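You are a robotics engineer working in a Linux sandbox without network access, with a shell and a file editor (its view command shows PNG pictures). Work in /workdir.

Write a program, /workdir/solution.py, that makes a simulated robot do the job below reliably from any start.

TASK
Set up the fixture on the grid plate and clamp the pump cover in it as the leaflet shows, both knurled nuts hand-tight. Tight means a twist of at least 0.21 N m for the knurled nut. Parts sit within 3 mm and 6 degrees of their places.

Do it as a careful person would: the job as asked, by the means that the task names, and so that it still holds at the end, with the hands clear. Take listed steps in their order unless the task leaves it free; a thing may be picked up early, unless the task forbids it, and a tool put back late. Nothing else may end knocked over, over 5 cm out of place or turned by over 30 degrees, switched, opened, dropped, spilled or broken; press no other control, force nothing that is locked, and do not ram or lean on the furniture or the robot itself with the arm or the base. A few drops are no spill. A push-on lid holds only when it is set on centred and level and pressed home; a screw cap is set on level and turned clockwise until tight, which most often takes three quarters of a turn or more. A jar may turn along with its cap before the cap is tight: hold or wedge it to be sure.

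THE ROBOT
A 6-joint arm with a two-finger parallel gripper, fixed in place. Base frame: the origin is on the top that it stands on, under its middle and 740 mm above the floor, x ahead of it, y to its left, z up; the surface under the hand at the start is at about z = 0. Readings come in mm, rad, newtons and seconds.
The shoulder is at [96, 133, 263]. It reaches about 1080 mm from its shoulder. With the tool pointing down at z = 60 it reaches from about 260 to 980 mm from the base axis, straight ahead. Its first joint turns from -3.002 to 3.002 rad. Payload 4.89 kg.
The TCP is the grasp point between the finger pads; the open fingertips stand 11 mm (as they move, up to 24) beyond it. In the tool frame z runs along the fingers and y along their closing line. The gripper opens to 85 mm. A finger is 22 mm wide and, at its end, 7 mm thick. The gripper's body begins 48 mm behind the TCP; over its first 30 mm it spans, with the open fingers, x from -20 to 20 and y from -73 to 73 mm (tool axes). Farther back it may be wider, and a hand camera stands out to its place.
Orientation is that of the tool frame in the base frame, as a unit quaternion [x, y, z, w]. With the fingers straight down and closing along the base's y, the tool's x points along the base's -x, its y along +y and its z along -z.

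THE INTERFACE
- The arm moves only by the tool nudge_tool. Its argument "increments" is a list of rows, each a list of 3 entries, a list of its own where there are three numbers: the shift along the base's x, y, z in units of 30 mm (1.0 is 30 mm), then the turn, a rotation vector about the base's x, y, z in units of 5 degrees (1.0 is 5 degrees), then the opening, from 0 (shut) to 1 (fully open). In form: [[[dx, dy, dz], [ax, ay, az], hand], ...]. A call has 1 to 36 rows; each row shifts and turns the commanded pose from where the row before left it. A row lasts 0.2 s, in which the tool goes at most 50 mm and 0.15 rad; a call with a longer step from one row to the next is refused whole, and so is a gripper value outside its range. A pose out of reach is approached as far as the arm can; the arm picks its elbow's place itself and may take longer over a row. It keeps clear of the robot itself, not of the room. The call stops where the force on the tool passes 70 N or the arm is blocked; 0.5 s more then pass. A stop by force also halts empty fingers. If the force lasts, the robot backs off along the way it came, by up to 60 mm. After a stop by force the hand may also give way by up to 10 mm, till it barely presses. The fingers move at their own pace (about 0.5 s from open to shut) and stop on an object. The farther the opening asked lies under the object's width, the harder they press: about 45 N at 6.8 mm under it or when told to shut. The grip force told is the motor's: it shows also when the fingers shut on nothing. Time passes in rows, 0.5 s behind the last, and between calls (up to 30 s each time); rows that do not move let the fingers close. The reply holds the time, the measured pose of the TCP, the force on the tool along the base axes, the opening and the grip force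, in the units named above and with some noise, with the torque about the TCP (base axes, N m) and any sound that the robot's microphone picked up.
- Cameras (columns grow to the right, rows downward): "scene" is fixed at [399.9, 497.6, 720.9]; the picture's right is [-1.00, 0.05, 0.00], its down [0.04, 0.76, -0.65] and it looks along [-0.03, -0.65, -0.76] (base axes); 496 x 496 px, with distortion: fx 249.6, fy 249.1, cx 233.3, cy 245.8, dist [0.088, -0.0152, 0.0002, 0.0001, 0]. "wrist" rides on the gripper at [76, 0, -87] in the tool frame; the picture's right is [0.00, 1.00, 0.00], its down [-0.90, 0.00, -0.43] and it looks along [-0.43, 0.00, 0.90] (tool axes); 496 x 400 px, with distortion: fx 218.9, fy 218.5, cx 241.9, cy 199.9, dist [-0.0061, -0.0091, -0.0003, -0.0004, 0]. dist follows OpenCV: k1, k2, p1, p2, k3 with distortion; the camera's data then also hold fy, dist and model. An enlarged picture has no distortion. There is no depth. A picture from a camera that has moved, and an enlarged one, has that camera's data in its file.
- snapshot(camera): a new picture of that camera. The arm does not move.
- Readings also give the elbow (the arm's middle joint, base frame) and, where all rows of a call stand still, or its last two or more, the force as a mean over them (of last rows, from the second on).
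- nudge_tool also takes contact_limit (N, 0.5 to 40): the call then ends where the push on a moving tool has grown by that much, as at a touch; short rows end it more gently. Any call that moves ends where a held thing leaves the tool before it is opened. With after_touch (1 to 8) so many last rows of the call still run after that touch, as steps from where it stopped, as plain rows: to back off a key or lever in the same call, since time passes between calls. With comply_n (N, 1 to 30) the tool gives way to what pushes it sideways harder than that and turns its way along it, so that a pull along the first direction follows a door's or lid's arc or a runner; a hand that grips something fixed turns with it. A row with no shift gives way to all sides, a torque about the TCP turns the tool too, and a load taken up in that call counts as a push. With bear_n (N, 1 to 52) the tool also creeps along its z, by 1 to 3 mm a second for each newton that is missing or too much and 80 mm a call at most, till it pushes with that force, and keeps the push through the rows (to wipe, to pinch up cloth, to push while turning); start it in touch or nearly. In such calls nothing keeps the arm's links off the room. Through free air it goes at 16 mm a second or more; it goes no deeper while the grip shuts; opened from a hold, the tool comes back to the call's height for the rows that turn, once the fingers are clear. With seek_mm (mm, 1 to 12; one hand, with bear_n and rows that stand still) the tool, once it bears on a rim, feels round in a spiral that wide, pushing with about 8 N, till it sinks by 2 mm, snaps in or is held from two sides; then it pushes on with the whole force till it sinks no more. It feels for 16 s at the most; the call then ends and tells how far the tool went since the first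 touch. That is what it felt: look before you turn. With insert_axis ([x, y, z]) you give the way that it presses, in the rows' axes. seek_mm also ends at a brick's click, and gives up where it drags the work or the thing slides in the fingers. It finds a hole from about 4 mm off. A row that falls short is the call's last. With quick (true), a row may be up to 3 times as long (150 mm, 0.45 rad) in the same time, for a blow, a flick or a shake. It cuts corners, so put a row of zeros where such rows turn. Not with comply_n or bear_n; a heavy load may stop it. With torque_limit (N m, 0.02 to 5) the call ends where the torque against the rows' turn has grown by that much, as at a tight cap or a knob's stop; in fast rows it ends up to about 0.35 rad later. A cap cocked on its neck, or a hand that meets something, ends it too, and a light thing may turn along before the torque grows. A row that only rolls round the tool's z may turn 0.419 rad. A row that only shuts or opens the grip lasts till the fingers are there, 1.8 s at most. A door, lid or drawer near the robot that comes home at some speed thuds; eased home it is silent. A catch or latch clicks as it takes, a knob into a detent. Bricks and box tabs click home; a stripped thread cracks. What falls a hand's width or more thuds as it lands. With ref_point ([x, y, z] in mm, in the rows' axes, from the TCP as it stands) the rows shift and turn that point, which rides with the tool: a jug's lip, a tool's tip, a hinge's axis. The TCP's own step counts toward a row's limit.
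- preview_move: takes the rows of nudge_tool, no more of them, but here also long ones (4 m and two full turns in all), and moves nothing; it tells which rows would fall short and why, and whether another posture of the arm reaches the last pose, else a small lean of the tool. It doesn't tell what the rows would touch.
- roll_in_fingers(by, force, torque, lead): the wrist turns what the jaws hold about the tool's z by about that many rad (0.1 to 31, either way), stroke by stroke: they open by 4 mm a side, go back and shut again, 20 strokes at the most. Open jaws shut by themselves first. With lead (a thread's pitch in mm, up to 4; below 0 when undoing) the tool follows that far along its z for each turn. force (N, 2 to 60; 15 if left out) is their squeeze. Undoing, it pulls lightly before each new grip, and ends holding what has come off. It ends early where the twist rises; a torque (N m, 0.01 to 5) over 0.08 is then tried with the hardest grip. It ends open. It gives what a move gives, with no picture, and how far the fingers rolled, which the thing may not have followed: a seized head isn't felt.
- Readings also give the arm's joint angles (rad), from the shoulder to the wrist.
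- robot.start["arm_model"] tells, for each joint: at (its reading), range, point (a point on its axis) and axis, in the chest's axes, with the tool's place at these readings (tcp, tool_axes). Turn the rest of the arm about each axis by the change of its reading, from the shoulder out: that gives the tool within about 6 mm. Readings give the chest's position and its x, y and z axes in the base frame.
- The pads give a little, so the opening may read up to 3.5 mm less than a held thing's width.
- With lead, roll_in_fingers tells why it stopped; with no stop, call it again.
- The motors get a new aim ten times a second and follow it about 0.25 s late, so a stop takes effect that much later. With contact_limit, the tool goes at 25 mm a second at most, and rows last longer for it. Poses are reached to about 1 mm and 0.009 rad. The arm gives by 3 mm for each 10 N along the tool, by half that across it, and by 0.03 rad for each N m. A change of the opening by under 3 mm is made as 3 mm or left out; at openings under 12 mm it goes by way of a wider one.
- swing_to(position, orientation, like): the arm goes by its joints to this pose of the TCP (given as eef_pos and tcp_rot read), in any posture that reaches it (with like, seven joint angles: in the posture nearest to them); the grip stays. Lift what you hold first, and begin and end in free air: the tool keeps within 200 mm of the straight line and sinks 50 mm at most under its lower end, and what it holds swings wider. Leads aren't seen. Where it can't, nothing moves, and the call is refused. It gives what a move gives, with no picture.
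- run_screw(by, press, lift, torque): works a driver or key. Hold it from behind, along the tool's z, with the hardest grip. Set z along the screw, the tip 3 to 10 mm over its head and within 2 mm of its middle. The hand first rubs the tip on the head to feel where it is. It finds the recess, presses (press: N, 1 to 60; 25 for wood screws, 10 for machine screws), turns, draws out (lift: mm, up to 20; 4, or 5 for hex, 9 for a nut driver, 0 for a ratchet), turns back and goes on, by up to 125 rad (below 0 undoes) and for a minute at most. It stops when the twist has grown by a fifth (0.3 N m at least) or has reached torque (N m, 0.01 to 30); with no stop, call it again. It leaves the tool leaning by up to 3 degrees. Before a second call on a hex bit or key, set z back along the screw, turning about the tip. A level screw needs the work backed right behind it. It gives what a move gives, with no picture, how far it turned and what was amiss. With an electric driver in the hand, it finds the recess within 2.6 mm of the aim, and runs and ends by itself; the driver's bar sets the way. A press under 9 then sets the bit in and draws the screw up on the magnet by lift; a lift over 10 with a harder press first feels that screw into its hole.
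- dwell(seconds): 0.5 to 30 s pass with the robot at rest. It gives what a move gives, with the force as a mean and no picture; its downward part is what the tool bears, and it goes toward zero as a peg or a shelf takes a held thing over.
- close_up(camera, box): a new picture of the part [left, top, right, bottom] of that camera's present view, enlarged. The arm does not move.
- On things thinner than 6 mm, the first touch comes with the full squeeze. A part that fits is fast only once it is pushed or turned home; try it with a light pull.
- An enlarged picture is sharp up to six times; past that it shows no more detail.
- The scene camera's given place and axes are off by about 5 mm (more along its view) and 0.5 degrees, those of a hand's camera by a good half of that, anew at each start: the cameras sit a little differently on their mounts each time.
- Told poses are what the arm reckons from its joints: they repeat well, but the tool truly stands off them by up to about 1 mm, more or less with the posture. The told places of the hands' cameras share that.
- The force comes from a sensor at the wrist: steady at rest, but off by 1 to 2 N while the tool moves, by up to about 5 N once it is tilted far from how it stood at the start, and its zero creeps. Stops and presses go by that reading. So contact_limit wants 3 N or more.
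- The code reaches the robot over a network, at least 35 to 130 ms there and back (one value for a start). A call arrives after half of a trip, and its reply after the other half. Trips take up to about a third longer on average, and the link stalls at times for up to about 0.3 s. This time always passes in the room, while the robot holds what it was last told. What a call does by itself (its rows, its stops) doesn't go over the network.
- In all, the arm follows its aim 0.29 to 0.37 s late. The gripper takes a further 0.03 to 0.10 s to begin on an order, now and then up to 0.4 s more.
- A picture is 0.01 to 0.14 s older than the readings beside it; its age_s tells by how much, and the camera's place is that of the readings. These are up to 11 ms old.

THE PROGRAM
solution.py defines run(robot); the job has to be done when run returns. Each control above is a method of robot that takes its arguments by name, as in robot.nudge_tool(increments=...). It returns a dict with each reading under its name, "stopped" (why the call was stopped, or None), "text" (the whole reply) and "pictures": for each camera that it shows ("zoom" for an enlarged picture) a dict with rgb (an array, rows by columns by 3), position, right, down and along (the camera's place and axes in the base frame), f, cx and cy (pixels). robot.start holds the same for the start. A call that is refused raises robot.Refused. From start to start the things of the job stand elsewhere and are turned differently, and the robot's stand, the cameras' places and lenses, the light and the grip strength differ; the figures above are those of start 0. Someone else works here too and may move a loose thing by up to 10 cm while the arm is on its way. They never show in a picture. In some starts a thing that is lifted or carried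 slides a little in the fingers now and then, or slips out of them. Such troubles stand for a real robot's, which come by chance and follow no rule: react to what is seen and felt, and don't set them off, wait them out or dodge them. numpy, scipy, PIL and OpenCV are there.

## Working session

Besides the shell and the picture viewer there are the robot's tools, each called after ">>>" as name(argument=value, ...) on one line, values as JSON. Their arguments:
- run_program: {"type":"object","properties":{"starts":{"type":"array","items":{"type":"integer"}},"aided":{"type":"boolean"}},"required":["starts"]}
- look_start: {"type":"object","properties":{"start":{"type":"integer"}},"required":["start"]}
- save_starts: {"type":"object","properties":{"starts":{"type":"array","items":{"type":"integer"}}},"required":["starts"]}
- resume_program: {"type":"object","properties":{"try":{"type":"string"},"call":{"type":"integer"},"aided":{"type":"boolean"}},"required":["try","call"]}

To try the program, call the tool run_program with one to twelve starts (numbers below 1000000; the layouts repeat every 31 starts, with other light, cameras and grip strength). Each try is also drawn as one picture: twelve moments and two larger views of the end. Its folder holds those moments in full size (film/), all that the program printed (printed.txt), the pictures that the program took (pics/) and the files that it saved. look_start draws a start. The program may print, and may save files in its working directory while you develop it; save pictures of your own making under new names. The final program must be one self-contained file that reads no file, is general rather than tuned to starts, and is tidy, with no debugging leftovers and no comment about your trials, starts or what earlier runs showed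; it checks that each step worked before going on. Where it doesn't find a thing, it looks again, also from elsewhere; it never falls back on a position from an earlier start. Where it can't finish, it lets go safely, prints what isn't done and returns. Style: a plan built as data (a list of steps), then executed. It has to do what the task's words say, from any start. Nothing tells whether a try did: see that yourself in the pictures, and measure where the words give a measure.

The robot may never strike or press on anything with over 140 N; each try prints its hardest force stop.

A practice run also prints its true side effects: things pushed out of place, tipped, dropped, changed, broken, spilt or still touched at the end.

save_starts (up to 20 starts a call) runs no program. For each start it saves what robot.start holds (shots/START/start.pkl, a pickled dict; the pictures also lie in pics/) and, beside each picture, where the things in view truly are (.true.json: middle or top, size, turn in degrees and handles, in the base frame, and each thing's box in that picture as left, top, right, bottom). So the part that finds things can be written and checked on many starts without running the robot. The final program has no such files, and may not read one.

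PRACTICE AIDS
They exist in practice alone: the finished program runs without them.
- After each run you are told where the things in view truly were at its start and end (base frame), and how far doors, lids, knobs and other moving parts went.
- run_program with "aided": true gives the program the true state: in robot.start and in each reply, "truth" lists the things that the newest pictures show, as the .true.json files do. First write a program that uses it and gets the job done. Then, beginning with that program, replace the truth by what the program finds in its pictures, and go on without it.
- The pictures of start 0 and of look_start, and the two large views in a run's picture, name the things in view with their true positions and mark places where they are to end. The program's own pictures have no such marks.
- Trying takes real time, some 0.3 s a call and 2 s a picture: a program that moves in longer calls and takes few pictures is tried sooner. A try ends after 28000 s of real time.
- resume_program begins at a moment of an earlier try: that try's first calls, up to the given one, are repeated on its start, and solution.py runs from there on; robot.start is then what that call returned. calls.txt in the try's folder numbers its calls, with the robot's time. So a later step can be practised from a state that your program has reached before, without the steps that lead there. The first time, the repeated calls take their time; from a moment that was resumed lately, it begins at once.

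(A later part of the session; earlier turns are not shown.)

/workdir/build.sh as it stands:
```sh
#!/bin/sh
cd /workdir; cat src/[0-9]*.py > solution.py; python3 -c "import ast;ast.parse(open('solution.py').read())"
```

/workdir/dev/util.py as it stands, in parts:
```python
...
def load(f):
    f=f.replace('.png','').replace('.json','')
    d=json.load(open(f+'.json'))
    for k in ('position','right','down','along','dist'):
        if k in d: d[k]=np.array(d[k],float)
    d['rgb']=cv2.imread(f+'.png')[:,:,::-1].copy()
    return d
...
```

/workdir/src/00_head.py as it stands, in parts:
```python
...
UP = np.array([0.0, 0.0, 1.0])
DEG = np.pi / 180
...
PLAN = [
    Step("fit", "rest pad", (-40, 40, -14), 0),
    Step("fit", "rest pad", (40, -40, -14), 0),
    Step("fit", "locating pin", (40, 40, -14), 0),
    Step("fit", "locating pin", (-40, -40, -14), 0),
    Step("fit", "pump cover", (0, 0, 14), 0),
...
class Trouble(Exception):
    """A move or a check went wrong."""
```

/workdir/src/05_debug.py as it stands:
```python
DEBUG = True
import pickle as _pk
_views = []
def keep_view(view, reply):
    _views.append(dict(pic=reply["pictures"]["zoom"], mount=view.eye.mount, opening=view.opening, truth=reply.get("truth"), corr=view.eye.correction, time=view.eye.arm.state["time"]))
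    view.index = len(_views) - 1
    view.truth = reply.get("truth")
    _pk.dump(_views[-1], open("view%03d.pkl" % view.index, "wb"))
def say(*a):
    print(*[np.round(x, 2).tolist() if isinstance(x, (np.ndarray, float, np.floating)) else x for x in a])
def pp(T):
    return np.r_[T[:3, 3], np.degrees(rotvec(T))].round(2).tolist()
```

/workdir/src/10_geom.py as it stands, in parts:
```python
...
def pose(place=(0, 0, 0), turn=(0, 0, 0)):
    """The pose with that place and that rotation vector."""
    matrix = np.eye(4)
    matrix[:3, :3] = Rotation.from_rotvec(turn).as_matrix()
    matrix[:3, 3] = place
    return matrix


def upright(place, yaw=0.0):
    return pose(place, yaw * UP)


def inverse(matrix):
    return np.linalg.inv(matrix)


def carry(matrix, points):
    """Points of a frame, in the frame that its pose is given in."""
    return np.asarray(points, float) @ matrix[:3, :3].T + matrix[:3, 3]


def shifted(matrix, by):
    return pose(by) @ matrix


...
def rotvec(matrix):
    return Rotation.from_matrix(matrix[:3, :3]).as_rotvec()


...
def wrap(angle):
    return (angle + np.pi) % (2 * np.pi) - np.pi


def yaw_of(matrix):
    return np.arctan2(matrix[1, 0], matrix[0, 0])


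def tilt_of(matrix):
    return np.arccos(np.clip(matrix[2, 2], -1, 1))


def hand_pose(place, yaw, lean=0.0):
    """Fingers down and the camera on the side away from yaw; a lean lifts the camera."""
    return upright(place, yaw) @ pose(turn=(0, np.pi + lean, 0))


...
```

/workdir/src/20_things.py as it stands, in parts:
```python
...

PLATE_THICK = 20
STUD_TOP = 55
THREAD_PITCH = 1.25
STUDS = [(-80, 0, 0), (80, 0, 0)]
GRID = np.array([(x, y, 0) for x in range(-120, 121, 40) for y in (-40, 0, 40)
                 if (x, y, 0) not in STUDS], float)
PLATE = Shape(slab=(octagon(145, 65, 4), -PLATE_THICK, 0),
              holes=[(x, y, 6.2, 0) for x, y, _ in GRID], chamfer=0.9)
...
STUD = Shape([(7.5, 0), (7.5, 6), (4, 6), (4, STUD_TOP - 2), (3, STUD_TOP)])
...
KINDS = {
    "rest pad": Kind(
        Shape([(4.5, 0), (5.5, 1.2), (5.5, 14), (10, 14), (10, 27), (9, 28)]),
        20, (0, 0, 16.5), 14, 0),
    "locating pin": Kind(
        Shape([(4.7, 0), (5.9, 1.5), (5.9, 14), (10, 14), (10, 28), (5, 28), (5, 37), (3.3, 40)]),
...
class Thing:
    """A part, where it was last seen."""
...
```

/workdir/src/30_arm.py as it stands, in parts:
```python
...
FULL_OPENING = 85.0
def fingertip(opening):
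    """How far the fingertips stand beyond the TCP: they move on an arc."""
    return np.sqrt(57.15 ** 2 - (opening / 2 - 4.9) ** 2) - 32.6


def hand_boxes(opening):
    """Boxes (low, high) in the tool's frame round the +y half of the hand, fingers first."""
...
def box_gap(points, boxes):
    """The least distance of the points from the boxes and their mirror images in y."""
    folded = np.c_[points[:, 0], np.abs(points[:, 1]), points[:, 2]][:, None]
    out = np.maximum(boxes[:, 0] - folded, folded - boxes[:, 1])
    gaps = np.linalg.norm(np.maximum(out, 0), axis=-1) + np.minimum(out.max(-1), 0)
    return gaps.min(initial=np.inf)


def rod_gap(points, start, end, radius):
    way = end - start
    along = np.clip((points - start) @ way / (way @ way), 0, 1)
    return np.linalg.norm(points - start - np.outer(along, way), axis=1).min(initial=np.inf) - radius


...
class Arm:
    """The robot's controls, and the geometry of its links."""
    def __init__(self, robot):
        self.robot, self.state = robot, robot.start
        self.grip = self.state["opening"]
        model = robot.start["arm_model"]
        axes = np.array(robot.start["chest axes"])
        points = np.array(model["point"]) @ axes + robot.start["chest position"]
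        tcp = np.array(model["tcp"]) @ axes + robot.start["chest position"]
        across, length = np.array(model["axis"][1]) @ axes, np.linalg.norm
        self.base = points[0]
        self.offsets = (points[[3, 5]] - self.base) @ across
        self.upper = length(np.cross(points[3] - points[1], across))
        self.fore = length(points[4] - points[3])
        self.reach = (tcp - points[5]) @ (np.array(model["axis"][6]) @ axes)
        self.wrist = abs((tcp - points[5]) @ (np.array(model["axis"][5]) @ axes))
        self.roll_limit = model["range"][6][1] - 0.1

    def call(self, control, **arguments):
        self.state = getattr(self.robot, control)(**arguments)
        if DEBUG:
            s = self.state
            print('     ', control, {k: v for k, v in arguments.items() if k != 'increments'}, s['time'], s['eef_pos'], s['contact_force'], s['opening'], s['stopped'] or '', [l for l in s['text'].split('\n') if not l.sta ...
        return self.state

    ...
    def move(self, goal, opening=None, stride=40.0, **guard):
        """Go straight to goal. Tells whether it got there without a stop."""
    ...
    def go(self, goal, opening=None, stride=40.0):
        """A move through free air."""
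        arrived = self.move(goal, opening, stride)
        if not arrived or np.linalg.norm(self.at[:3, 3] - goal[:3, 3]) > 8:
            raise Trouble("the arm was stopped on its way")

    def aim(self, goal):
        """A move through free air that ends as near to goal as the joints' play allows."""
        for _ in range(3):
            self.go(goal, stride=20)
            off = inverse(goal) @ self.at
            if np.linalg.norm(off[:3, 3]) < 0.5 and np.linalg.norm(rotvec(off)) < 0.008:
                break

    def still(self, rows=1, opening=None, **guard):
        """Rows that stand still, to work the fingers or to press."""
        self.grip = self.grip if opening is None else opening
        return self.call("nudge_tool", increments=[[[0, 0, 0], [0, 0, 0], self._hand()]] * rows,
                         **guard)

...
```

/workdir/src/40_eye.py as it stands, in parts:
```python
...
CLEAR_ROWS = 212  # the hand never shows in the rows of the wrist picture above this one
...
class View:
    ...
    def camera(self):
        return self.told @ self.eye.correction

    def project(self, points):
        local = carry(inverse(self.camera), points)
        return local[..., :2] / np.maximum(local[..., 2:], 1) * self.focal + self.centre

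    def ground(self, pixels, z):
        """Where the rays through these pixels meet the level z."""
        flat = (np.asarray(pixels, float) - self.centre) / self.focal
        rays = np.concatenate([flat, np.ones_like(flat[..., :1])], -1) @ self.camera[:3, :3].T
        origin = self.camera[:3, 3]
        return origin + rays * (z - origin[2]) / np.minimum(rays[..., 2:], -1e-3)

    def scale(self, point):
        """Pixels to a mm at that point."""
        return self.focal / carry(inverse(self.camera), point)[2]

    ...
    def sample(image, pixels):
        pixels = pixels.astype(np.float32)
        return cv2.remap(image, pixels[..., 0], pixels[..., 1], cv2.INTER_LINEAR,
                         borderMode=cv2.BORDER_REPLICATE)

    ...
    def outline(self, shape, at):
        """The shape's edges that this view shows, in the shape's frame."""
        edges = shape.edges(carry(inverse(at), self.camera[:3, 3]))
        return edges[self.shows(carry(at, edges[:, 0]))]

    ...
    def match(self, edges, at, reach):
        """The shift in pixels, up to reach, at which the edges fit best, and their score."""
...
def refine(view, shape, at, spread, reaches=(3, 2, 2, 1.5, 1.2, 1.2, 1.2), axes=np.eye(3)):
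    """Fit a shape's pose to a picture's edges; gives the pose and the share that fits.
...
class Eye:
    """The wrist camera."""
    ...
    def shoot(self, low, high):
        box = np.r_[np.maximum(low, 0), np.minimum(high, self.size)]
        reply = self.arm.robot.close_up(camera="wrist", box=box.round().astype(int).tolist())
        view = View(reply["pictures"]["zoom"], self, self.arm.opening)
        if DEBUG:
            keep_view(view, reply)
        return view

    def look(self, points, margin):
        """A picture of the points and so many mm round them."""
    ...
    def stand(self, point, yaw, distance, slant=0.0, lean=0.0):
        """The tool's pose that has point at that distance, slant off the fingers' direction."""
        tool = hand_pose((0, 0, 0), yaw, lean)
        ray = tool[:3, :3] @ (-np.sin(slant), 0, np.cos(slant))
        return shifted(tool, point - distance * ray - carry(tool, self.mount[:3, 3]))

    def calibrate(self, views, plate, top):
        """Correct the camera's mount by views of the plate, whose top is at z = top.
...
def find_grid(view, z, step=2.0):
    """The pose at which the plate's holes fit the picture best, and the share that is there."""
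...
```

View /workdir/dev/m.png

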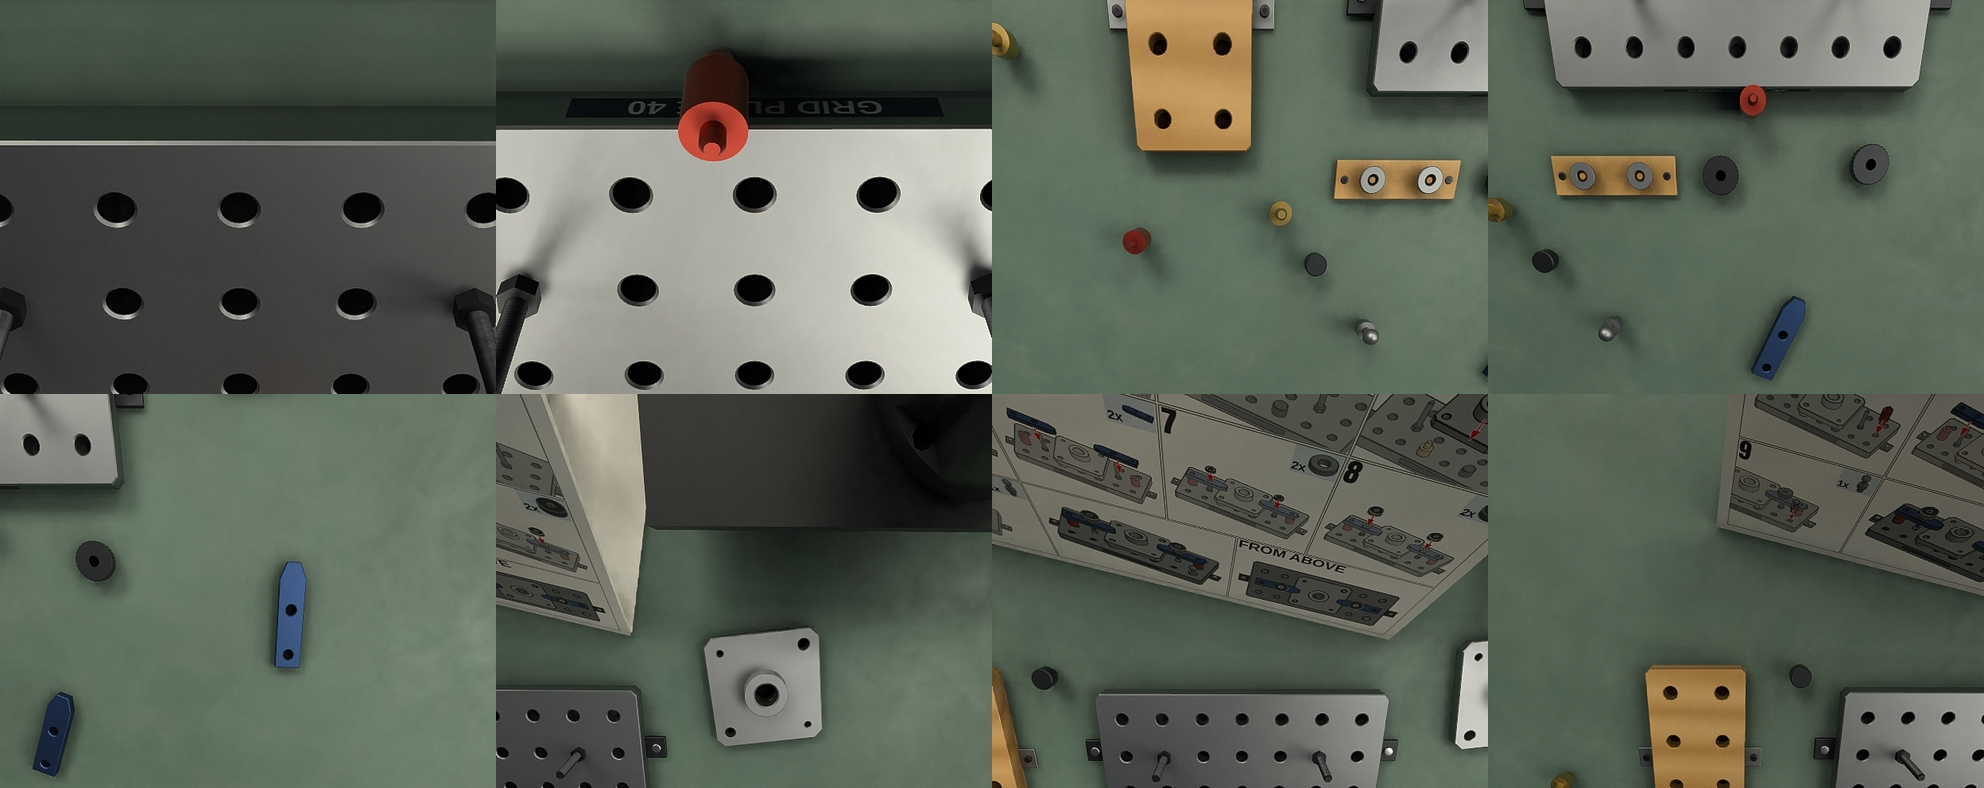

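```bash
cd /workdir/src; sed -i 's/^PLATE_THICK = 20/PLATE_THICK = 22/' 20_things.py; sed -i 's/\[6\]\[1\] - 0.1/[6][1] - 0.05/' 30_arm.py
python3 - <<'E'
import re
s=open('30_arm.py').read()
s=s.replace("            print('     ', control,","            log('     ', control,")
open('30_arm.py','w').write(s)
s=open('05_debug.py').read()
s=s.replace("def say(*a):\n    print(*[np.round(x, 2).tolist() if isinstance(x, (np.ndarray, float, np.floating)) else x for x in a])\n",
'''def log(*a):
    with open("log.txt", "a") as f:
        print(*[np.round(np.float64(x), 2).tolist() if isinstance(x, (np.ndarray, float, np.floating)) else x for x in a], file=f)
say = log
''')
open('05_debug.py','w').write(s)
E
cat > 50_cell.py <<'E'
# ---------------------------------------------------------------- the job

LEAFLET_SIZE = (420, 150, 265)
LEAFLET_CLOUD = np.array([(x, 150 * t, 265 * t) for x in np.linspace(-210, 210, 29) for t in np.linspace(0, 1, 21)])

class Job:
    def __init__(self, robot):
        self.arm = Arm(robot)
        self.eye = Eye(self.arm)
        self.loose, self.fitted = [], []
        self.leaflet = np.zeros((0, 3))

    def find_plate(self):
        arm, eye = self.arm, self.eye
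        arm.go(shifted(arm.at, UP * max(400 - arm.at[2, 3], 1)), FULL_OPENING)
        for bearing in np.radians([-15, -65, 35, -115, 85]):
            spot = arm.base * (1, 1, 0) + 440 * np.array([np.cos(bearing), np.sin(bearing), 0])
            arm.go(eye.stand(spot, bearing, 500))
            plate, share = find_grid(eye.shoot((0, 0), (eye.size[0], CLEAR_ROWS + 20)), PLATE_THICK)
            say('grid', share, pp(plate))
            if share < 0.3:
                continue
            front = yaw_of(plate) + np.pi / 2
            front = bearing + wrap(2 * (front - bearing)) / 2
            arm.go(eye.stand(plate[:3, 3], front, 400, 5 * DEG))
            plate, share = find_grid(eye.look(plate[:3, 3], 200), PLATE_THICK)
            say('grid', share, pp(plate))
            if share > 0.6:
                return plate
        raise Trouble("the grid plate was not found")

    def setup(self):
        arm, eye = self.arm, self.eye
        plate = self.find_plate()
        c = plate[:3, 3]
        views = []
        pan = arm.posture(arm.at).pan
        yaws = sorted([yaw_of(plate) + k * np.pi / 2 for k in range(4)], key=lambda y: wrap(y - pan))
        yaws = [pan + np.clip(wrap(y - pan), -2.6, 2.6) for y in yaws]
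        for yaw in yaws:
            arm.go(eye.stand(c, yaw, 250, 8 * DEG))
            views.append(eye.look(carry(plate, GRID), 12))
        for side in (1, -1):
            spot = carry(plate, (0, 65 * side, -10))
            yaw = yaw_of(plate) - side * np.pi / 2
            yaw = pan + np.clip(wrap(yaw - pan), -2.6, 2.6)
            arm.go(eye.stand(spot, yaw, 290, 32 * DEG))
            views.append(eye.look(carry(plate, [(-70, 65 * side, -20), (70, 65 * side, -20), (0, 0, 0)]), 12))
        tool = hand_pose(carry(plate, (20, 20, 0)), yaw)
        arm.go(shifted(tool, 150 * UP), 0); arm.go(shifted(tool, 32 * UP))
        arm.move(shifted(tool, 16 * UP), stride=1.5, contact_limit=5)
        top = arm.at[2, 3] - fingertip(0)
        arm.go(shifted(tool, 150 * UP), FULL_OPENING)
        plate, share = eye.calibrate(views, plate, top)
        say('calibrated', pp(plate), share, pp(eye.correction))
        marks = []
        for view, side in zip(views[-2:], (1, -1)):
            x, z = np.meshgrid(np.arange(-45, 45, 0.4), np.arange(-15, -7, 0.4))
            face = view.sample(np.log(view.rgb.mean(2) + 8), view.project(carry(plate, np.dstack([x, 0 * x + 65 * side, z]))))
            detail = np.abs(cv2.GaussianBlur(face, (0, 0), 1.5) - cv2.GaussianBlur(face, (0, 0), 6))
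            marks.append(np.median(detail))
        say('label', np.array(marks) * 100)
        if marks[0] > marks[1]:
            plate = plate @ upright((0, 0, 0), np.pi)
        self.plate = plate
        self.table = top - PLATE_THICK
        self.fixed = carry(plate, np.concatenate([PLATE.cloud] + [STUD.cloud + s for s in STUDS]))
        yaw = pan + wrap(2 * (yaw_of(plate) + np.pi / 2 - pan)) / 2
        for x, y in ((-250, -150), (0, -150), (250, -150), (250, 150), (0, 150), (-250, 150)):
            spot = carry(plate, (x, y, -20))
            g = eye.stand(spot, yaw, 440, 3 * DEG)
            if arm.posture(g) is None: say('unreachable', x, y); continue
            arm.go(g)
            self.truth(eye.shoot((122, 10), (362, 205)))
        say([(t.name, pp(t.at)) for t in self.loose])

    def truth(self, view):
        for t in view.truth:
            c = np.array(t['centre'])
            if t['name'] == 'leaflet':
                yaw = np.radians(t['yaw'])
                if np.cos(yaw - yaw_of(self.plate)) < 0: yaw += np.pi
                self.leaflet = carry(upright((c[0], c[1], 0), yaw), LEAFLET_CLOUD - (0, 96, 0))
            elif t['name'] in KINDS and not any(np.linalg.norm(c - o.middle) < 12 for o in self.loose + self.fitted):
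                yaw = np.radians(t['yaw']) + (np.pi if t['name'] == 'clamp strap' else 0)
                self.loose.append(Thing(t['name'], upright((c[0], c[1], self.table + t['foot_top_z'][0]), yaw)))

    # -- room round the hand

    def obstacles(self, but=None):
        return np.concatenate([self.fixed] + [t.cloud for t in self.loose + self.fitted if t is not but])

    def room(self, tool, opening, obstacles):
        posture = self.arm.posture(tool)
        if posture is None:
            return -np.inf
        local, boxes = inverse(tool), hand_boxes(opening)
        near = obstacles[np.linalg.norm(obstacles[:, :2] - tool[:2, 3], axis=1) < 150]
        board = min(box_gap(carry(local, self.leaflet), boxes), *(rod_gap(self.leaflet, *rod) for rod in posture.rods))
        return min(box_gap(carry(local, near), boxes), board - 5)

    def seats(self, step):
        repeat = KINDS[step.kind].repeat or 15 * DEG
        return [self.plate @ upright(step.seat, step.yaw + yaw) for yaw in np.arange(0, 2 * np.pi - 0.01, repeat)]

    def placing(self, thing, held, seats, obstacles):
        best = (-np.inf, None)
        for seat in seats:
            tool = seat @ inverse(held)
            room = self.room(tool, thing.kind.width + 10, obstacles)
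            if room > -np.inf:
                best = max(best, (min(room, 12) - 0.3 * abs(self.arm.posture(tool).roll), seat), key=lambda e: e[0])
        return best

    def grasp(self, thing, step):
        kind, best = thing.kind, (-np.inf, None)
        obstacles = self.obstacles(thing)
        yaws = (0, np.pi) if thing.name == 'clamp strap' else np.arange(24) * 15 * DEG
        for lean in np.radians([0, 8, -8, 16, -16, 24, -24, 32, -32]):
            cost = 0.5 * abs(lean) / DEG
            if best[0] > 11 - cost:
                break
            for yaw in yaws:
                hold = hand_pose(kind.grip + 11 * abs(np.sin(lean)) * UP, yaw, lean) @ pose(-fingertip(kind.width) * UP)
                tool = thing.at @ hold
                room = self.room(tool, kind.width + 14, obstacles)
                if room - cost <= best[0]:
                    continue
                score = min(room, 12) - 0.3 * abs(self.arm.posture(tool).roll)
                if kind.repeat:
                    score = min(score, self.placing(thing, inverse(hold), self.seats(step), obstacles)[0] + 3)
                best = max(best, (score - cost, hold, room, lean), key=lambda e: e[0])
        say('grasp', thing.name, best[0], best[2], best[3] / DEG)
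        return best[1]

    def travel(self, goal, opening=None):
        arm = self.arm
        level = self.table + 150
        if arm.at[2, 3] < level - 1:
            arm.go(shifted(arm.at, (level - arm.at[2, 3]) * UP))
        arm.go(shifted(goal, max(level - goal[2, 3], 0) * UP), opening)
        if goal[2, 3] < level:
            arm.go(goal)

    def tell(self, view, thing, at):
        m = carry(at, thing.shape.middle)
        c = [t for t in view.truth if t['name'] == thing.name]
        if c:
            t = min(c, key=lambda t: np.linalg.norm(m - t['centre']))
            say('   view', view.index, 'truth', t['centre'], t['yaw'], t['tilt'], 'est-truth', m - t['centre'], 'tilt', tilt_of(at) / DEG)
        else: say('   view', view.index, 'no truth')

    def locate(self, thing):
        view = self.eye.look(thing.cloud, 8)
        edges = view.outline(thing.shape, thing.at)
        shift, score = view.match(edges, thing.at, int(6 * view.scale(thing.middle)))
        at = shifted(thing.at, view.ground(view.project(thing.middle) + shift, thing.middle[2]) - thing.middle)
        at, share = refine(view, thing.shape, at, (3, 3, 0.3, 0, 0, 0.05 * bool(thing.kind.repeat)))
        say('locate', thing.name, score, share, at[:3, 3] - thing.at[:3, 3])
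        self.tell(view, thing, at)
        if share > 0.4:
            thing.at = at
        return share > 0.4

    def in_hand(self, thing, held):
        view = self.eye.look(carry(self.arm.at @ held, thing.shape.cloud), 8)
        at = view.tool @ held
        middle = carry(at, thing.shape.middle)
        shift, score = view.match(view.outline(thing.shape, at), at, int(4 * view.scale(middle)))
        at = shifted(at, view.camera[:3, :2] @ shift / view.scale(middle))
        at, share = refine(view, thing.shape, at, (2, 0.5, 2, 0.01, 0.05, 0.02 * bool(thing.kind.repeat)), axes=view.tool[:3, :3])
        new = inverse(view.tool) @ at
        say('in hand', score, share, carry(new, thing.shape.middle) - carry(held, thing.shape.middle), np.degrees(rotvec(new @ inverse(held))))
        self.tell(view, thing, at)
        return new, share

    def fit(self, step):
        arm = self.arm
        seats = self.seats(step)
        thing = min((t for t in self.loose if t.name == step.kind), key=lambda t: np.linalg.norm(t.middle - seats[0][:3, 3]))
        kind = thing.kind
        say('=====', step)
        hold = self.grasp(thing, step)
        above = (thing.shape.height - kind.grip[2] + 12) * UP
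        self.travel(shifted(thing.at @ hold, above), kind.width + 14)
        if not self.locate(thing):
            self.loose.remove(thing)
            arm.go(shifted(arm.at, 150 * UP), 85)
            self.truth(self.eye.shoot((0, 0), (496, 400)))
            return self.fit(step)
        arm.aim(shifted(thing.at @ hold, above))
        arm.move(thing.at @ hold, stride=5, contact_limit=6)
        arm.still(2, 0)
        held = inverse(arm.at) @ thing.at
        self.loose.remove(thing)
        arm.go(shifted(arm.at, 20 * UP), stride=10)
        held, share = self.in_hand(thing, held)
        _, seat = self.placing(thing, held, seats, self.obstacles())
        say('placing', _)
        self.travel(shifted(seat @ inverse(held), (kind.entry + 8) * UP))
        held, share = self.in_hand(thing, held)
        if arm.opening < kind.width - 5:
            arm.go(shifted(arm.at, 200 * UP), 85)
            say(self.eye.shoot((0, 0), (496, 400)).truth)
            raise Trouble('lost ' + thing.name)
        goal = seat @ inverse(held)
        arm.aim(shifted(goal, (kind.entry + 3) * UP))
        arm.move(shifted(goal, -3 * UP), stride=2, contact_limit=10)
        say('depth', (inverse(seat) @ arm.at @ held)[:3, 3])
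        arm.still(2, bear_n=10 if step.action == 'fit' else 4)
        say('depth', (inverse(seat) @ arm.at @ held)[:3, 3])
        if step.action == 'screw':
            for _ in range(4):
                r = arm.call('roll_in_fingers', by=31, force=20, torque=0.35, lead=THREAD_PITCH)
                say(r['text'])
                say('depth', (inverse(seat) @ arm.at @ held)[:3, 3])
                if r['stopped']: break
        arm.still(1, kind.width + 10)
        arm.go(shifted(arm.at, above), stride=10)
        thing.at = seat
        self.locate(thing)
        self.fitted.append(thing)


def run(robot):
    job = Job(robot)
    job.setup()
    for step in PLAN:
        job.fit(step)
    job.travel(shifted(job.arm.at, 150 * UP), 85)
    job.eye.look(job.plate[:3, 3], 170)
E
../build.sh
```

```text
(no output)
```

>>> run_program(starts=[0], aided=true)

```text
start 0: the program ran to its end; ended at 751 s after 351 calls; force stops 0; side effects: none; picture: runs/009_start0/film.png
truly, at the start (base frame, mm): rest pad middle [605.0, -327.0, 14.0], turned 53.0 degrees; rest pad middle [527.0, -219.0, 14.0], turned 16.0 degrees; locating pin middle [468.0, -199.0, 20.0], turned 53.0 degrees; locating pin middle [781.0, 5.0, 20.0], turned 83.0 degrees; heel post middle [635.0, -241.0, 26.0], turned -96.0 degrees; heel post middle [648.0, 26.0, 26.0], turned 81.0 degrees; datum ball middle [693.0, 152.0, 25.0], turned 22.0 degrees; pump cover middle [323.0, 68.0, 17.0], turned -100.0 degrees; clamp strap middle [609.0, 223.0, 6.0], turned -21.0 degrees; thick washer middle [753.0, -74.0, 17.0], turned 135.0 degrees; clamp strap middle [441.0, 151.0, 6.0], turned 111.0 degrees; thick washer middle [718.0, -39.0, 17.0], turned 135.0 degrees; knurled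 nut middle [758.0, -134.0, 9.0], turned 139.0 degrees; knurled nut middle [500.0, -143.0, 9.0], turned 46.0 degrees
truly, at the end (base frame, mm): locating pin middle [509.0, -71.0, 28.0], turned 34.0 degrees; locating pin middle [622.0, -71.0, 28.0], turned 56.0 degrees; heel post middle [650.0, -156.0, 34.0], turned -75.0 degrees; heel post middle [481.0, 14.0, 34.0], turned 65.0 degrees; datum ball middle [509.0, 42.0, 33.0], turned 60.0 degrees; pump cover middle [565.0, -70.0, 53.0], turned -45.0 degrees; clamp strap middle [627.0, -132.0, 56.0], turned -45.0 degrees; clamp strap middle [506.0, -11.0, 56.0], turned 135.0 degrees; thick washer middle [622.0, -127.0, 65.0], turned 102.0 degrees; knurled nut middle [509.0, -14.0, 77.0], turned 148.0 degrees; knurled nut middle [622.0, -127.0, 77.0], turned -37.0 degrees; leaflet middle [374.0, -304.0, 133.0], turned 140.0 degrees
```

```bash
cd /workdir; d=$(ls -d runs/* | tail -1); grep -v '^      ' $d/log.txt | cut -c1-170 | grep -v -E '^(time|eef|tcp|contact_f|ft_t|opening|finger_f|joint|elbow|chest)' | head -170
```

```text
grid 0.87 [566.25, -72.1, 22.0, 0.0, 0.0, 135.0]
grid 0.86 [565.08, -70.54, 22.0, 0.0, 0.0, 135.0]
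calibrated [564.57, -71.03, 21.36, 0.0, 0.0, 135.03] 0.99 [-1.34, -0.99, 0.57, 0.05, 0.18, 0.09]
label [0.32, 22.82]
[('rest pad', [605.0, -327.0, -0.64, 0.0, 0.0, 53.0]), ('rest pad', [527.0, -219.0, -0.64, 0.0, 0.0, 16.0]), ('locating pin', [468.0, -199.0, -0.64, 0.0, 0.0, 53.0]), ('l
===== Step(action='fit', kind='rest pad', seat=(-40, 40, -14), yaw=0)
grasp rest pad 11.98 17.82 0.0
locate rest pad 0.88 0.95 [-0.71, -0.22, 0.04]
   view 14 truth [527.0, -219.0, 14.0] 16.0 0 est-truth [-0.71, -0.22, -0.6] tilt 0.0
in hand 0.76 0.86 [0.52, -0.4, -0.24] [-0.7, 0.22, 0.0]
   view 15 truth [526.0, -219.0, 34.0] 15.0 1 est-truth [-0.53, -0.87, -0.65] tilt 0.93
placing 3.53
in hand 0.76 0.83 [0.06, -0.0, -0.08] [-0.1, -0.01, 0.0]
   view 16 truth [565.0, -128.0, 44.0] 29.0 0 est-truth [-0.63, 0.02, -0.46] tilt 0.69
depth [0.07, -0.14, 0.46]
depth [0.16, -0.19, 0.36]
locate rest pad 0.82 0.89 [0.3, -0.67, 0.27]
   view 17 truth [566.0, -128.0, 22.0] 29.0 0 est-truth [-1.1, -0.27, -0.37] tilt 0.0
===== Step(action='fit', kind='rest pad', seat=(40, -40, -14), yaw=0)
grasp rest pad 7.82 11.99 8.0
locate rest pad 0.89 0.97 [-0.37, -0.71, 0.2]
   view 18 truth [605.0, -327.0, 14.0] 53.0 0 est-truth [-0.37, -0.71, -0.44] tilt 0.0
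in hand 0.8 0.88 [0.05, -0.45, -0.13] [-0.17, 0.29, -0.0]
   view 19 truth [605.0, -328.0, 33.0] 52.0 0 est-truth [-0.7, -0.31, -0.1] tilt 0.58
placing 4.47
in hand 0.7 0.84 [-0.03, 0.02, 1.47] [0.05, 0.2, -0.0]
   view 20 truth [565.0, -15.0, 42.0] 12.0 0 est-truth [-0.61, -0.01, -0.32] tilt 0.87
depth [0.11, 0.18, 0.34]
depth [0.12, 0.11, 0.35]
locate rest pad 0.85 0.94 [0.31, -0.33, 0.19]
   view 21 truth [566.0, -14.0, 22.0] 12.0 0 est-truth [-1.15, -0.8, -0.45] tilt 0.0
===== Step(action='fit', kind='locating pin', seat=(40, 40, -14), yaw=0)
grasp locating pin 7.9 15.88 8.0
locate locating pin 0.78 0.86 [-0.55, 0.03, -0.0]
   view 22 truth [468.0, -199.0, 20.0] 53.0 0 est-truth [-0.55, 0.03, -0.64] tilt 0.0
in hand 0.64 0.76 [0.09, -0.98, -0.15] [-0.23, 0.21, -0.0]
   view 23 truth [468.0, -199.0, 40.0] 53.0 0 est-truth [-1.04, -0.84, -0.29] tilt 1.05
placing 3.23
in hand 0.71 0.81 [0.08, 0.0, -0.13] [0.02, -0.02, 0.0]
   view 24 truth [509.0, -71.0, 50.0] 31.0 0 est-truth [-0.85, -1.07, -0.3] tilt 0.95
depth [0.09, 0.03, 0.2]
depth [0.15, -0.07, 0.09]
locate locating pin 0.82 0.9 [0.21, -0.51, 0.23]
   view 25 truth [509.0, -71.0, 28.0] 31.0 0 est-truth [-0.79, -0.57, -0.41] tilt 0.0
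===== Step(action='fit', kind='locating pin', seat=(-40, -40, -14), yaw=0)
grasp locating pin 11.98 40.89 0.0
locate locating pin 0.81 0.88 [-0.13, -0.85, 0.05]
   view 26 truth [781.0, 5.0, 20.0] 83.0 0 est-truth [-0.13, -0.85, -0.59] tilt 0.0
in hand 0.66 0.81 [0.03, -0.97, 0.15] [-0.42, -0.11, -0.0]
   view 27 truth [781.0, 4.0, 40.0] 83.0 0 est-truth [-0.4, -0.7, -0.41] tilt 1.07
placing 3.41
in hand 0.68 0.79 [0.11, -0.02, -0.1] [0.03, 0.04, -0.0]
   view 28 truth [621.0, -71.0, 50.0] 60.0 0 est-truth [-0.54, -0.32, -0.67] tilt 0.86
depth [-0.11, -0.6, -0.11]
depth [-0.09, -0.68, -0.11]
locate locating pin 0.75 0.84 [0.58, -0.56, 0.21]
   view 29 truth [622.0, -71.0, 28.0] 60.0 0 est-truth [-0.28, -0.57, -0.43] tilt 0.0
===== Step(action='fit', kind='pump cover', seat=(0, 0, 14), yaw=0)
grasp pump cover 7.98 86.87 8.0
locate pump cover 0.76 0.86 [-0.68, -0.89, -0.35]
   view 30 truth [323.0, 68.0, 17.0] -100.0 0 est-truth [-0.68, -0.89, -0.99] tilt 0.0
in hand 0.75 0.89 [0.56, -0.84, -0.35] [0.01, -0.11, 0.04]
   view 31 truth [322.0, 67.0, 37.0] -100.0 0 est-truth [-0.08, -0.88, -0.44] tilt 0.9
placing 11.66
in hand 0.76 0.87 [0.28, 0.03, -0.08] [0.17, 0.05, 0.16]
   view 32 truth [564.0, -70.0, 72.0] -45.0 0 est-truth [-1.06, 0.17, -0.48] tilt 0.9
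depth [0.6, -0.07, 0.03]
depth [0.53, -0.1, -0.17]
locate pump cover 0.78 0.88 [-0.25, 0.48, -0.21]
   view 33 truth [565.0, -70.0, 53.0] -45.0 0 est-truth [-0.68, -0.55, -0.85] tilt 0.0
===== Step(action='fit', kind='heel post', seat=(-120, 0, -14), yaw=0)
grasp heel post 11.92 15.86 0.0
locate heel post 0.84 0.9 [-1.05, -0.49, 0.02]
   view 34 truth [635.0, -241.0, 26.0] -96.0 0 est-truth [-1.05, -0.49, -1.12] tilt 0.0
in hand 0.66 0.87 [0.28, -1.65, -0.27] [-0.53, 0.33, 0.0]
   view 35 truth [633.0, -242.0, 46.0] -96.0 1 est-truth [-0.81, -0.77, -0.75] tilt 0.86
placing 6.79
in hand 0.67 0.8 [-0.23, 0.32, 0.69] [0.2, 0.26, 0.0]
   view 36 truth [651.0, -156.0, 55.0] -75.0 1 est-truth [-0.46, -0.99, -0.92] tilt 1.04
depth [0.32, 0.2, -0.21]
depth [0.26, 0.22, -0.21]
locate heel post 0.8 0.88 [0.08, -0.68, 0.19]
   view 37 truth [650.0, -156.0, 34.0] -75.0 0 est-truth [-0.45, -0.52, -0.95] tilt 0.0
===== Step(action='fit', kind='heel post', seat=(120, 0, -14), yaw=0)
grasp heel post 11.99 23.89 0.0
locate heel post 0.86 0.92 [-0.96, -0.69, 0.1]
   view 38 truth [648.0, 26.0, 26.0] 81.0 0 est-truth [-0.96, -0.69, -1.04] tilt 0.0
in hand 0.7 0.82 [0.04, 0.12, 0.14] [0.01, 0.54, -0.0]
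   view 39 truth [647.0, 26.0, 45.0] 81.0 0 est-truth [-0.3, -0.5, -0.15] tilt 1.07
placing 8.27
in hand 0.67 0.78 [-0.04, 0.02, -0.25] [-0.1, 0.07, -0.0]
   view 40 truth [480.0, 15.0, 56.0] 65.0 0 est-truth [-0.59, -0.65, -0.87] tilt 0.76
depth [0.2, 0.0, -0.09]
depth [0.23, -0.09, -0.09]
locate heel post 0.8 0.88 [0.61, 0.03, 0.24]
   view 41 truth [481.0, 14.0, 34.0] 65.0 0 est-truth [-0.72, -0.19, -0.9] tilt 0.0
===== Step(action='fit', kind='clamp strap', seat=(-86, 0, 28), yaw=0)
grasp clamp strap 11.63 77.73 0.0
locate clamp strap 0.07 0.13 [-8.58, 2.92, 0.0]
   view 42 truth [392.0, 180.0, 6.0] 110.0 0 est-truth [40.42, -26.08, -0.64] tilt 0.0
===== Step(action='fit', kind='clamp strap', seat=(-86, 0, 28), yaw=0)
grasp clamp strap 11.84 61.86 0.0
locate clamp strap 0.78 0.94 [-1.35, -0.48, 0.42]
   view 44 truth [609.0, 223.0, 6.0] -21.0 0 est-truth [-1.35, -0.48, -0.22] tilt 0.0
in hand 0.86 0.96 [0.44, 0.09, -0.35] [0.01, 0.25, -0.02]
   view 45 truth [608.0, 223.0, 26.0] -21.0 0 est-truth [-0.83, -0.64, -0.02] tilt 0.59
placing 11.9
in hand 0.84 0.93 [0.07, -0.03, -0.1] [-0.0, 0.05, 0.02]
   view 46 truth [627.0, -131.0, 90.0] -45.0 0 est-truth [-1.32, -0.38, 0.16] tilt 0.83
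depth [-0.65, 0.02, 0.67]
depth [-0.7, 0.0, 0.67]
locate clamp strap 0.84 0.94 [0.59, -1.0, 0.5]
   view 47 truth [627.0, -132.0, 56.0] -45.0 0 est-truth [-1.0, -0.81, -0.14] tilt 0.0
===== Step(action='fit', kind='clamp strap', seat=(86, 0, 28), yaw=3.141592653589793)
grasp clamp strap 11.57 186.78 0.0
locate clamp strap 0.88 0.97 [-1.0, -0.28, 0.29]
   view 48 truth [363.0, 198.0, 6.0] 109.0 0 est-truth [-1.0, -0.28, -0.35] tilt 0.0
in hand 0.89 0.96 [0.69, -0.75, -0.36] [-0.05, 0.14, 0.29]
   view 49 truth [362.0, 198.0, 26.0] 109.0 0 est-truth [-1.15, -0.78, -0.44] tilt 0.87
placing 11.86
in hand 0.82 0.92 [0.04, -0.02, 0.01] [-0.06, 0.11, 0.07]
   view 50 truth [504.0, -10.0, 91.0] 135.0 0 est-truth [-0.76, -0.16, -0.09] tilt 0.87
depth [0.58, -0.03, 0.73]
depth [0.75, 0.33, 0.63]
locate clamp strap 0.82 0.91 [1.02, -0.8, 0.44]
   view 51 truth [506.0, -11.0, 56.0] 135.0 0 est-truth [-1.26, -0.06, -0.2] tilt 0.0
===== Step(action='fit', kind='thick washer', seat=(-80, 0, 40), yaw=0)
grasp thick washer 12.0 20.87 0.0
locate thick washer 0.81 0.9 [-0.81, -0.26, 0.26]
   view 52 truth [718.0, -39.0, 17.0] 135.0 0 est-truth [-0.81, -0.26, -0.38] tilt 0.0
in hand 0.69 0.84 [-0.79, -0.59, 1.28] [0.03, -1.02, 0.0]
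   view 53 truth [717.0, -39.0, 37.0] 134.0 0 est-truth [0.43, -1.15, -1.41] tilt 1.22
placing 3.99
in hand 0.72 0.84 [-0.04, -0.02, 0.05] [-0.08, -0.32, 0.0]
   view 54 truth [622.0, -127.0, 89.0] 102.0 1 est-truth [-0.37, -0.73, -1.89] tilt 1.11
depth [-0.47, -0.37, -0.77]
depth [-0.47, -0.37, -0.77]
locate thick washer 0.81 0.88 [-0.2, -0.36, 0.13]
   view 55 truth [622.0, -127.0, 65.0] 102.0 0 est-truth [-1.04, -0.93, -0.51] tilt 0.0
===== Step(action='fit', kind='thick washer', seat=(80, 0, 40), yaw=0)
grasp thick washer 11.99 16.38 0.0
locate thick washer 0.81 0.89 [-0.36, -0.82, 0.25]
   view 56 truth [753.0, -74.0, 17.0] 135.0 0 est-truth [-0.36, -0.82, -0.38] tilt 0.0
in hand 0.69 0.85 [-0.43, -0.4, 1.02] [-0.64, -1.0, 0.0]
   view 57 truth [753.0, -75.0, 37.0] 134.0 2 est-truth [0.19, -0.63, -1.32] tilt 1.34
placing 4.2
in hand 0.74 0.85 [0.16, -0.04, -0.18] [-0.34, 0.05, 0.0]
   view 58 truth [509.0, -13.0, 89.0] 104.0 1 est-truth [-0.98, -1.09, -1.44] tilt 0.66
depth [-0.15, -0.22, -0.79]
depth [-0.17, -0.32, -0.79]
locate thick washer 0.8 0.87 [-0.08, -0.21, 0.02]
   view 59 truth [509.0, -14.0, 65.0] 103.0 0 est-truth [-1.11, -0.7, -0.62] tilt 0.0
===== Step(action='screw', kind='knurled nut', seat=(-80, 0, 46), yaw=0)
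grasp knurled nut 11.58 19.99 0.0
locate knurled nut 0.63 0.83 [-1.03, -0.06, 0.68]
   view 60 truth [500.0, -143.0, 9.0] 46.0 0 est-truth [-1.03, -0.06, 0.04] tilt 0.0
in hand 0.61 0.75 [-0.03, -0.4, 0.33] [-0.05, -0.24, -0.0]
   view 61 truth [499.0, -143.0, 29.0] 46.0 1 est-truth [-0.46, 0.32, -0.11] tilt 1.0
placing 10.46
in hand 0.6 0.75 [-0.07, 0.01, 0.1] [-0.17, 0.08, -0.0]
   view 62 truth [622.0, -128.0, 94.0] -30.0 1 est-truth [-1.11, -0.18, -0.86] tilt 1.05
depth [0.28, 0.13, 7.54]
depth [0.27, 0.18, 7.54]
mean force: [0.39, -0.31, -0.71]
fingers rolled: 18.326
strokes: 7
depth [0.23, 1.8, 4.25]
mean force: [0.45, 0.1, -0.48]
fingers rolled: 15.708
strokes: 6
```

```bash
cd /workdir; d=runs/009_start0; awk '/screw/{f=1} f' $d/log.txt | grep -v -E '^(time|eef|tcp|contact_f|opening|finger_f|joint|elbow|chest)' | cut -c1-330 | sed -n '14,48p'; echo; awk '/clamp strap/{f=1} f' $d/log.txt | head -18 | cut -c1-150; sed -n '25,45p' $d/log.txt | cut -c1-220
```

```text
in hand 0.61 0.75 [-0.03, -0.4, 0.33] [-0.05, -0.24, -0.0]
   view 61 truth [499.0, -143.0, 29.0] 46.0 1 est-truth [-0.46, 0.32, -0.11] tilt 1.0
placing 10.46
      nudge_tool {} 356.9 [498.8, -143.0, 149.1] [0.2, -0.7, -1.4] 30.5  
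      nudge_tool {} 359.8 [621.2, -127.3, 149.1] [-0.1, -0.3, -1.3] 30.5  
      nudge_tool {} 360.8 [621.4, -127.6, 111.5] [0.4, -0.1, -1.3] 30.5  
in hand 0.6 0.75 [-0.07, 0.01, 0.1] [-0.17, 0.08, -0.0]
   view 62 truth [622.0, -128.0, 94.0] -30.0 1 est-truth [-1.11, -0.18, -0.86] tilt 1.05
      nudge_tool {} 361.8 [621.3, -126.8, 107.6] [0.7, -0.5, -1.3] 30.5  
      nudge_tool {} 362.8 [621.3, -126.7, 107.1] [0.5, -0.5, -0.9] 30.5  
      nudge_tool {'contact_limit': 10} 364.6 [621.5, -127.1, 102.5] [0.1, 0.0, 0.4] 30.5 stopped in row 6: the force on the tool changed by as much as was asked; the commanded pose now lies on the row's line, as far along as the tool got 
depth [0.28, 0.13, 7.54]
      nudge_tool {'bear_n': 4} 365.7 [621.5, -127.1, 102.5] [3.3, 0.0, 1.7] 30.5  ['mean force: [2.45, 0.14, 1.34]']
depth [0.27, 0.18, 7.54]
      roll_in_fingers {'by': 31, 'force': 20, 'torque': 0.35, 'lead': 1.25} 433.3 [622.8, -126.8, 99.2] [0.6, -0.4, -0.9] 45.6  ['mean force: [0.39, -0.31, -0.71]', 'fingers rolled: 18.326', 'strokes: 7']
mean force: [0.39, -0.31, -0.71]
ft_torque: [0.07, 0.08, -0.02]
fingers rolled: 18.326
strokes: 7
depth [0.23, 1.8, 4.25]
      roll_in_fingers {'by': 31, 'force': 20, 'torque': 0.35, 'lead': 1.25} 496.8 [621.9, -127.1, 95.6] [0.6, -0.1, -0.4] 46.3  ['mean force: [0.45, 0.1, -0.48]', 'fingers rolled: 15.708', 'strokes: 6']
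mean force: [0.45, 0.1, -0.48]
ft_torque: [0.02, 0.1, -0.01]
fingers rolled: 15.708
strokes: 6
depth [-0.01, 1.19, 0.65]
      roll_in_fingers {'by': 31, 'force': 20, 'torque': 0.35, 'lead': 1.25} 531.6 [622.1, -127.3, 94.1] [0.4, -0.5, -0.7] 45.6 the twist at the wrist rose to the torque asked for ['mean force: [0.44, -0.26, -0.71]', 'fingers rolled: 3.491', 'strokes: 4']
mean force: [0.44, -0.26, -0.71]
ft_torque: [0.05, 0.05, 0.0]
fingers rolled: 3.491
strokes: 4
stopped: the twist at the wrist rose to the torque asked for
depth [1.23, 0.24, -0.85]
      nudge_tool {} 533.1 [622.0, -127.2, 94.0] [0.5, -0.4, -0.7] 41.5  ['mean force: [0.39, -0.36, -0.73]']
      nudge_tool {} 534.5 [622.1, -127.2, 120.3] [0.6, 0.0, -0.6] 41.5  

[('rest pad', [605.0, -327.0, -0.64, 0.0, 0.0, 53.0]), ('rest pad', [527.0, -219.0, -0.64, 0.0, 0.0, 16.0]), ('locating pin', [468.0, -199.0, -0.64, 0
===== Step(action='fit', kind='rest pad', seat=(-40, 40, -14), yaw=0)
grasp rest pad 11.98 17.82 0.0
      nudge_tool {} 57.9 [526.8, -219.0, 150.1] [0.2, 0.0, 0.2] 34.3  
      nudge_tool {} 59.2 [527.5, -218.1, 63.4] [-0.1, 0.0, 0.0] 34.3  
locate rest pad 0.88 0.95 [-0.71, -0.22, 0.04]
   view 14 truth [527.0, -219.0, 14.0] 16.0 0 est-truth [-0.71, -0.22, -0.6] tilt 0.0
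      nudge_tool {} 60.2 [526.0, -219.1, 62.9] [-0.2, 0.0, 0.3] 34.3  
      nudge_tool {} 61.1 [526.1, -219.0, 63.9] [0.2, 0.0, 0.0] 34.3  
      nudge_tool {'contact_limit': 6} 62.9 [526.3, -219.2, 41.0] [0.2, -0.4, 0.5] 34.3  
      nudge_tool {} 64.2 [526.3, -219.2, 41.0] [-0.1, 0.0, 0.4] 19.7  ['mean force: [0.0, -0.22, 0.41]']
      nudge_tool {} 65.3 [526.2, -219.2, 60.6] [-0.5, -0.3, -0.5] 19.7  
in hand 0.76 0.86 [0.52, -0.4, -0.24] [-0.7, 0.22, 0.0]
   view 15 truth [526.0, -219.0, 34.0] 15.0 1 est-truth [-0.53, -0.87, -0.65] tilt 0.93
placing 3.53
      nudge_tool {} 66.8 [525.9, -219.4, 149.2] [0.2, -0.4, -0.7] 19.7  
      nudge_tool {} 68.1 [566.0, -126.8, 149.8] [0.0, -0.5, -0.9] 19.7  
      nudge_tool {} 69.2 [565.0, -127.4, 71.0] [0.1, -0.3, -0.1] 19.7  
===== Step(action='fit', kind='rest pad', seat=(-40, 40, -14), yaw=0)
grasp rest pad 11.98 17.82 0.0
      nudge_tool {} 57.9 [526.8, -219.0, 150.1] [0.2, 0.0, 0.2] 34.3  
      nudge_tool {} 59.2 [527.5, -218.1, 63.4] [-0.1, 0.0, 0.0] 34.3  
locate rest pad 0.88 0.95 [-0.71, -0.22, 0.04]
   view 14 truth [527.0, -219.0, 14.0] 16.0 0 est-truth [-0.71, -0.22, -0.6] tilt 0.0
      nudge_tool {} 60.2 [526.0, -219.1, 62.9] [-0.2, 0.0, 0.3] 34.3  
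      nudge_tool {} 61.1 [526.1, -219.0, 63.9] [0.2, 0.0, 0.0] 34.3  
      nudge_tool {'contact_limit': 6} 62.9 [526.3, -219.2, 41.0] [0.2, -0.4, 0.5] 34.3  
      nudge_tool {} 64.2 [526.3, -219.2, 41.0] [-0.1, 0.0, 0.4] 19.7  ['mean force: [0.0, -0.22, 0.41]']
      nudge_tool {} 65.3 [526.2, -219.2, 60.6] [-0.5, -0.3, -0.5] 19.7  
in hand 0.76 0.86 [0.52, -0.4, -0.24] [-0.7, 0.22, 0.0]
   view 15 truth [526.0, -219.0, 34.0] 15.0 1 est-truth [-0.53, -0.87, -0.65] tilt 0.93
placing 3.53
      nudge_tool {} 66.8 [525.9, -219.4, 149.2] [0.2, -0.4, -0.7] 19.7  
      nudge_tool {} 68.1 [566.0, -126.8, 149.8] [0.0, -0.5, -0.9] 19.7  
      nudge_tool {} 69.2 [565.0, -127.4, 71.0] [0.1, -0.3, -0.1] 19.7  
in hand 0.76 0.83 [0.06, -0.0, -0.08] [-0.1, -0.01, 0.0]
   view 16 truth [565.0, -128.0, 44.0] 29.0 0 est-truth [-0.63, 0.02, -0.46] tilt 0.69
      nudge_tool {} 70.3 [566.0, -127.4, 65.8] [0.5, -0.5, -0.2] 19.7  
      nudge_tool {} 71.2 [565.2, -127.3, 65.5] [0.2, -0.2, 0.1] 19.7  
```

```bash
cd /workdir; cat > dev/views.py <<'E'
import sys,pickle,cv2,numpy as np
d=sys.argv[1]; nc=int(sys.argv[2]); sc=float(sys.argv[3]); ims=[]
for i in sys.argv[4:]:
    a=pickle.load(open(f'{d}/view{int(i):03d}.pkl','rb'))['pic']['rgb'][:,:,::-1].copy(); cv2.putText(a,i,(5,22),0,.8,(0,255,255),2); ims.append(a)
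h=max(a.shape[0] for a in ims); w=max(a.shape[1] for a in ims)
nr=-(-len(ims)//nc); im=np.zeros((nr*h,nc*w,3),np.uint8)
for i,a in enumerate(ims): im[i//nc*h:i//nc*h+a.shape[0],i%nc*w:i%nc*w+a.shape[1]]=a
cv2.imwrite('/workdir/dev/m.png',cv2.resize(im,None,fx=sc,fy=sc,interpolation=cv2.INTER_CUBIC if sc>1 else cv2.INTER_AREA))
E
ls runs/009_start0/view*.pkl | tail -1; python3 dev/views.py runs/009_start0 4 0.75 14 16 24 32 46 54 62 72
```

```text
runs/009_start0/view072.pkl
```

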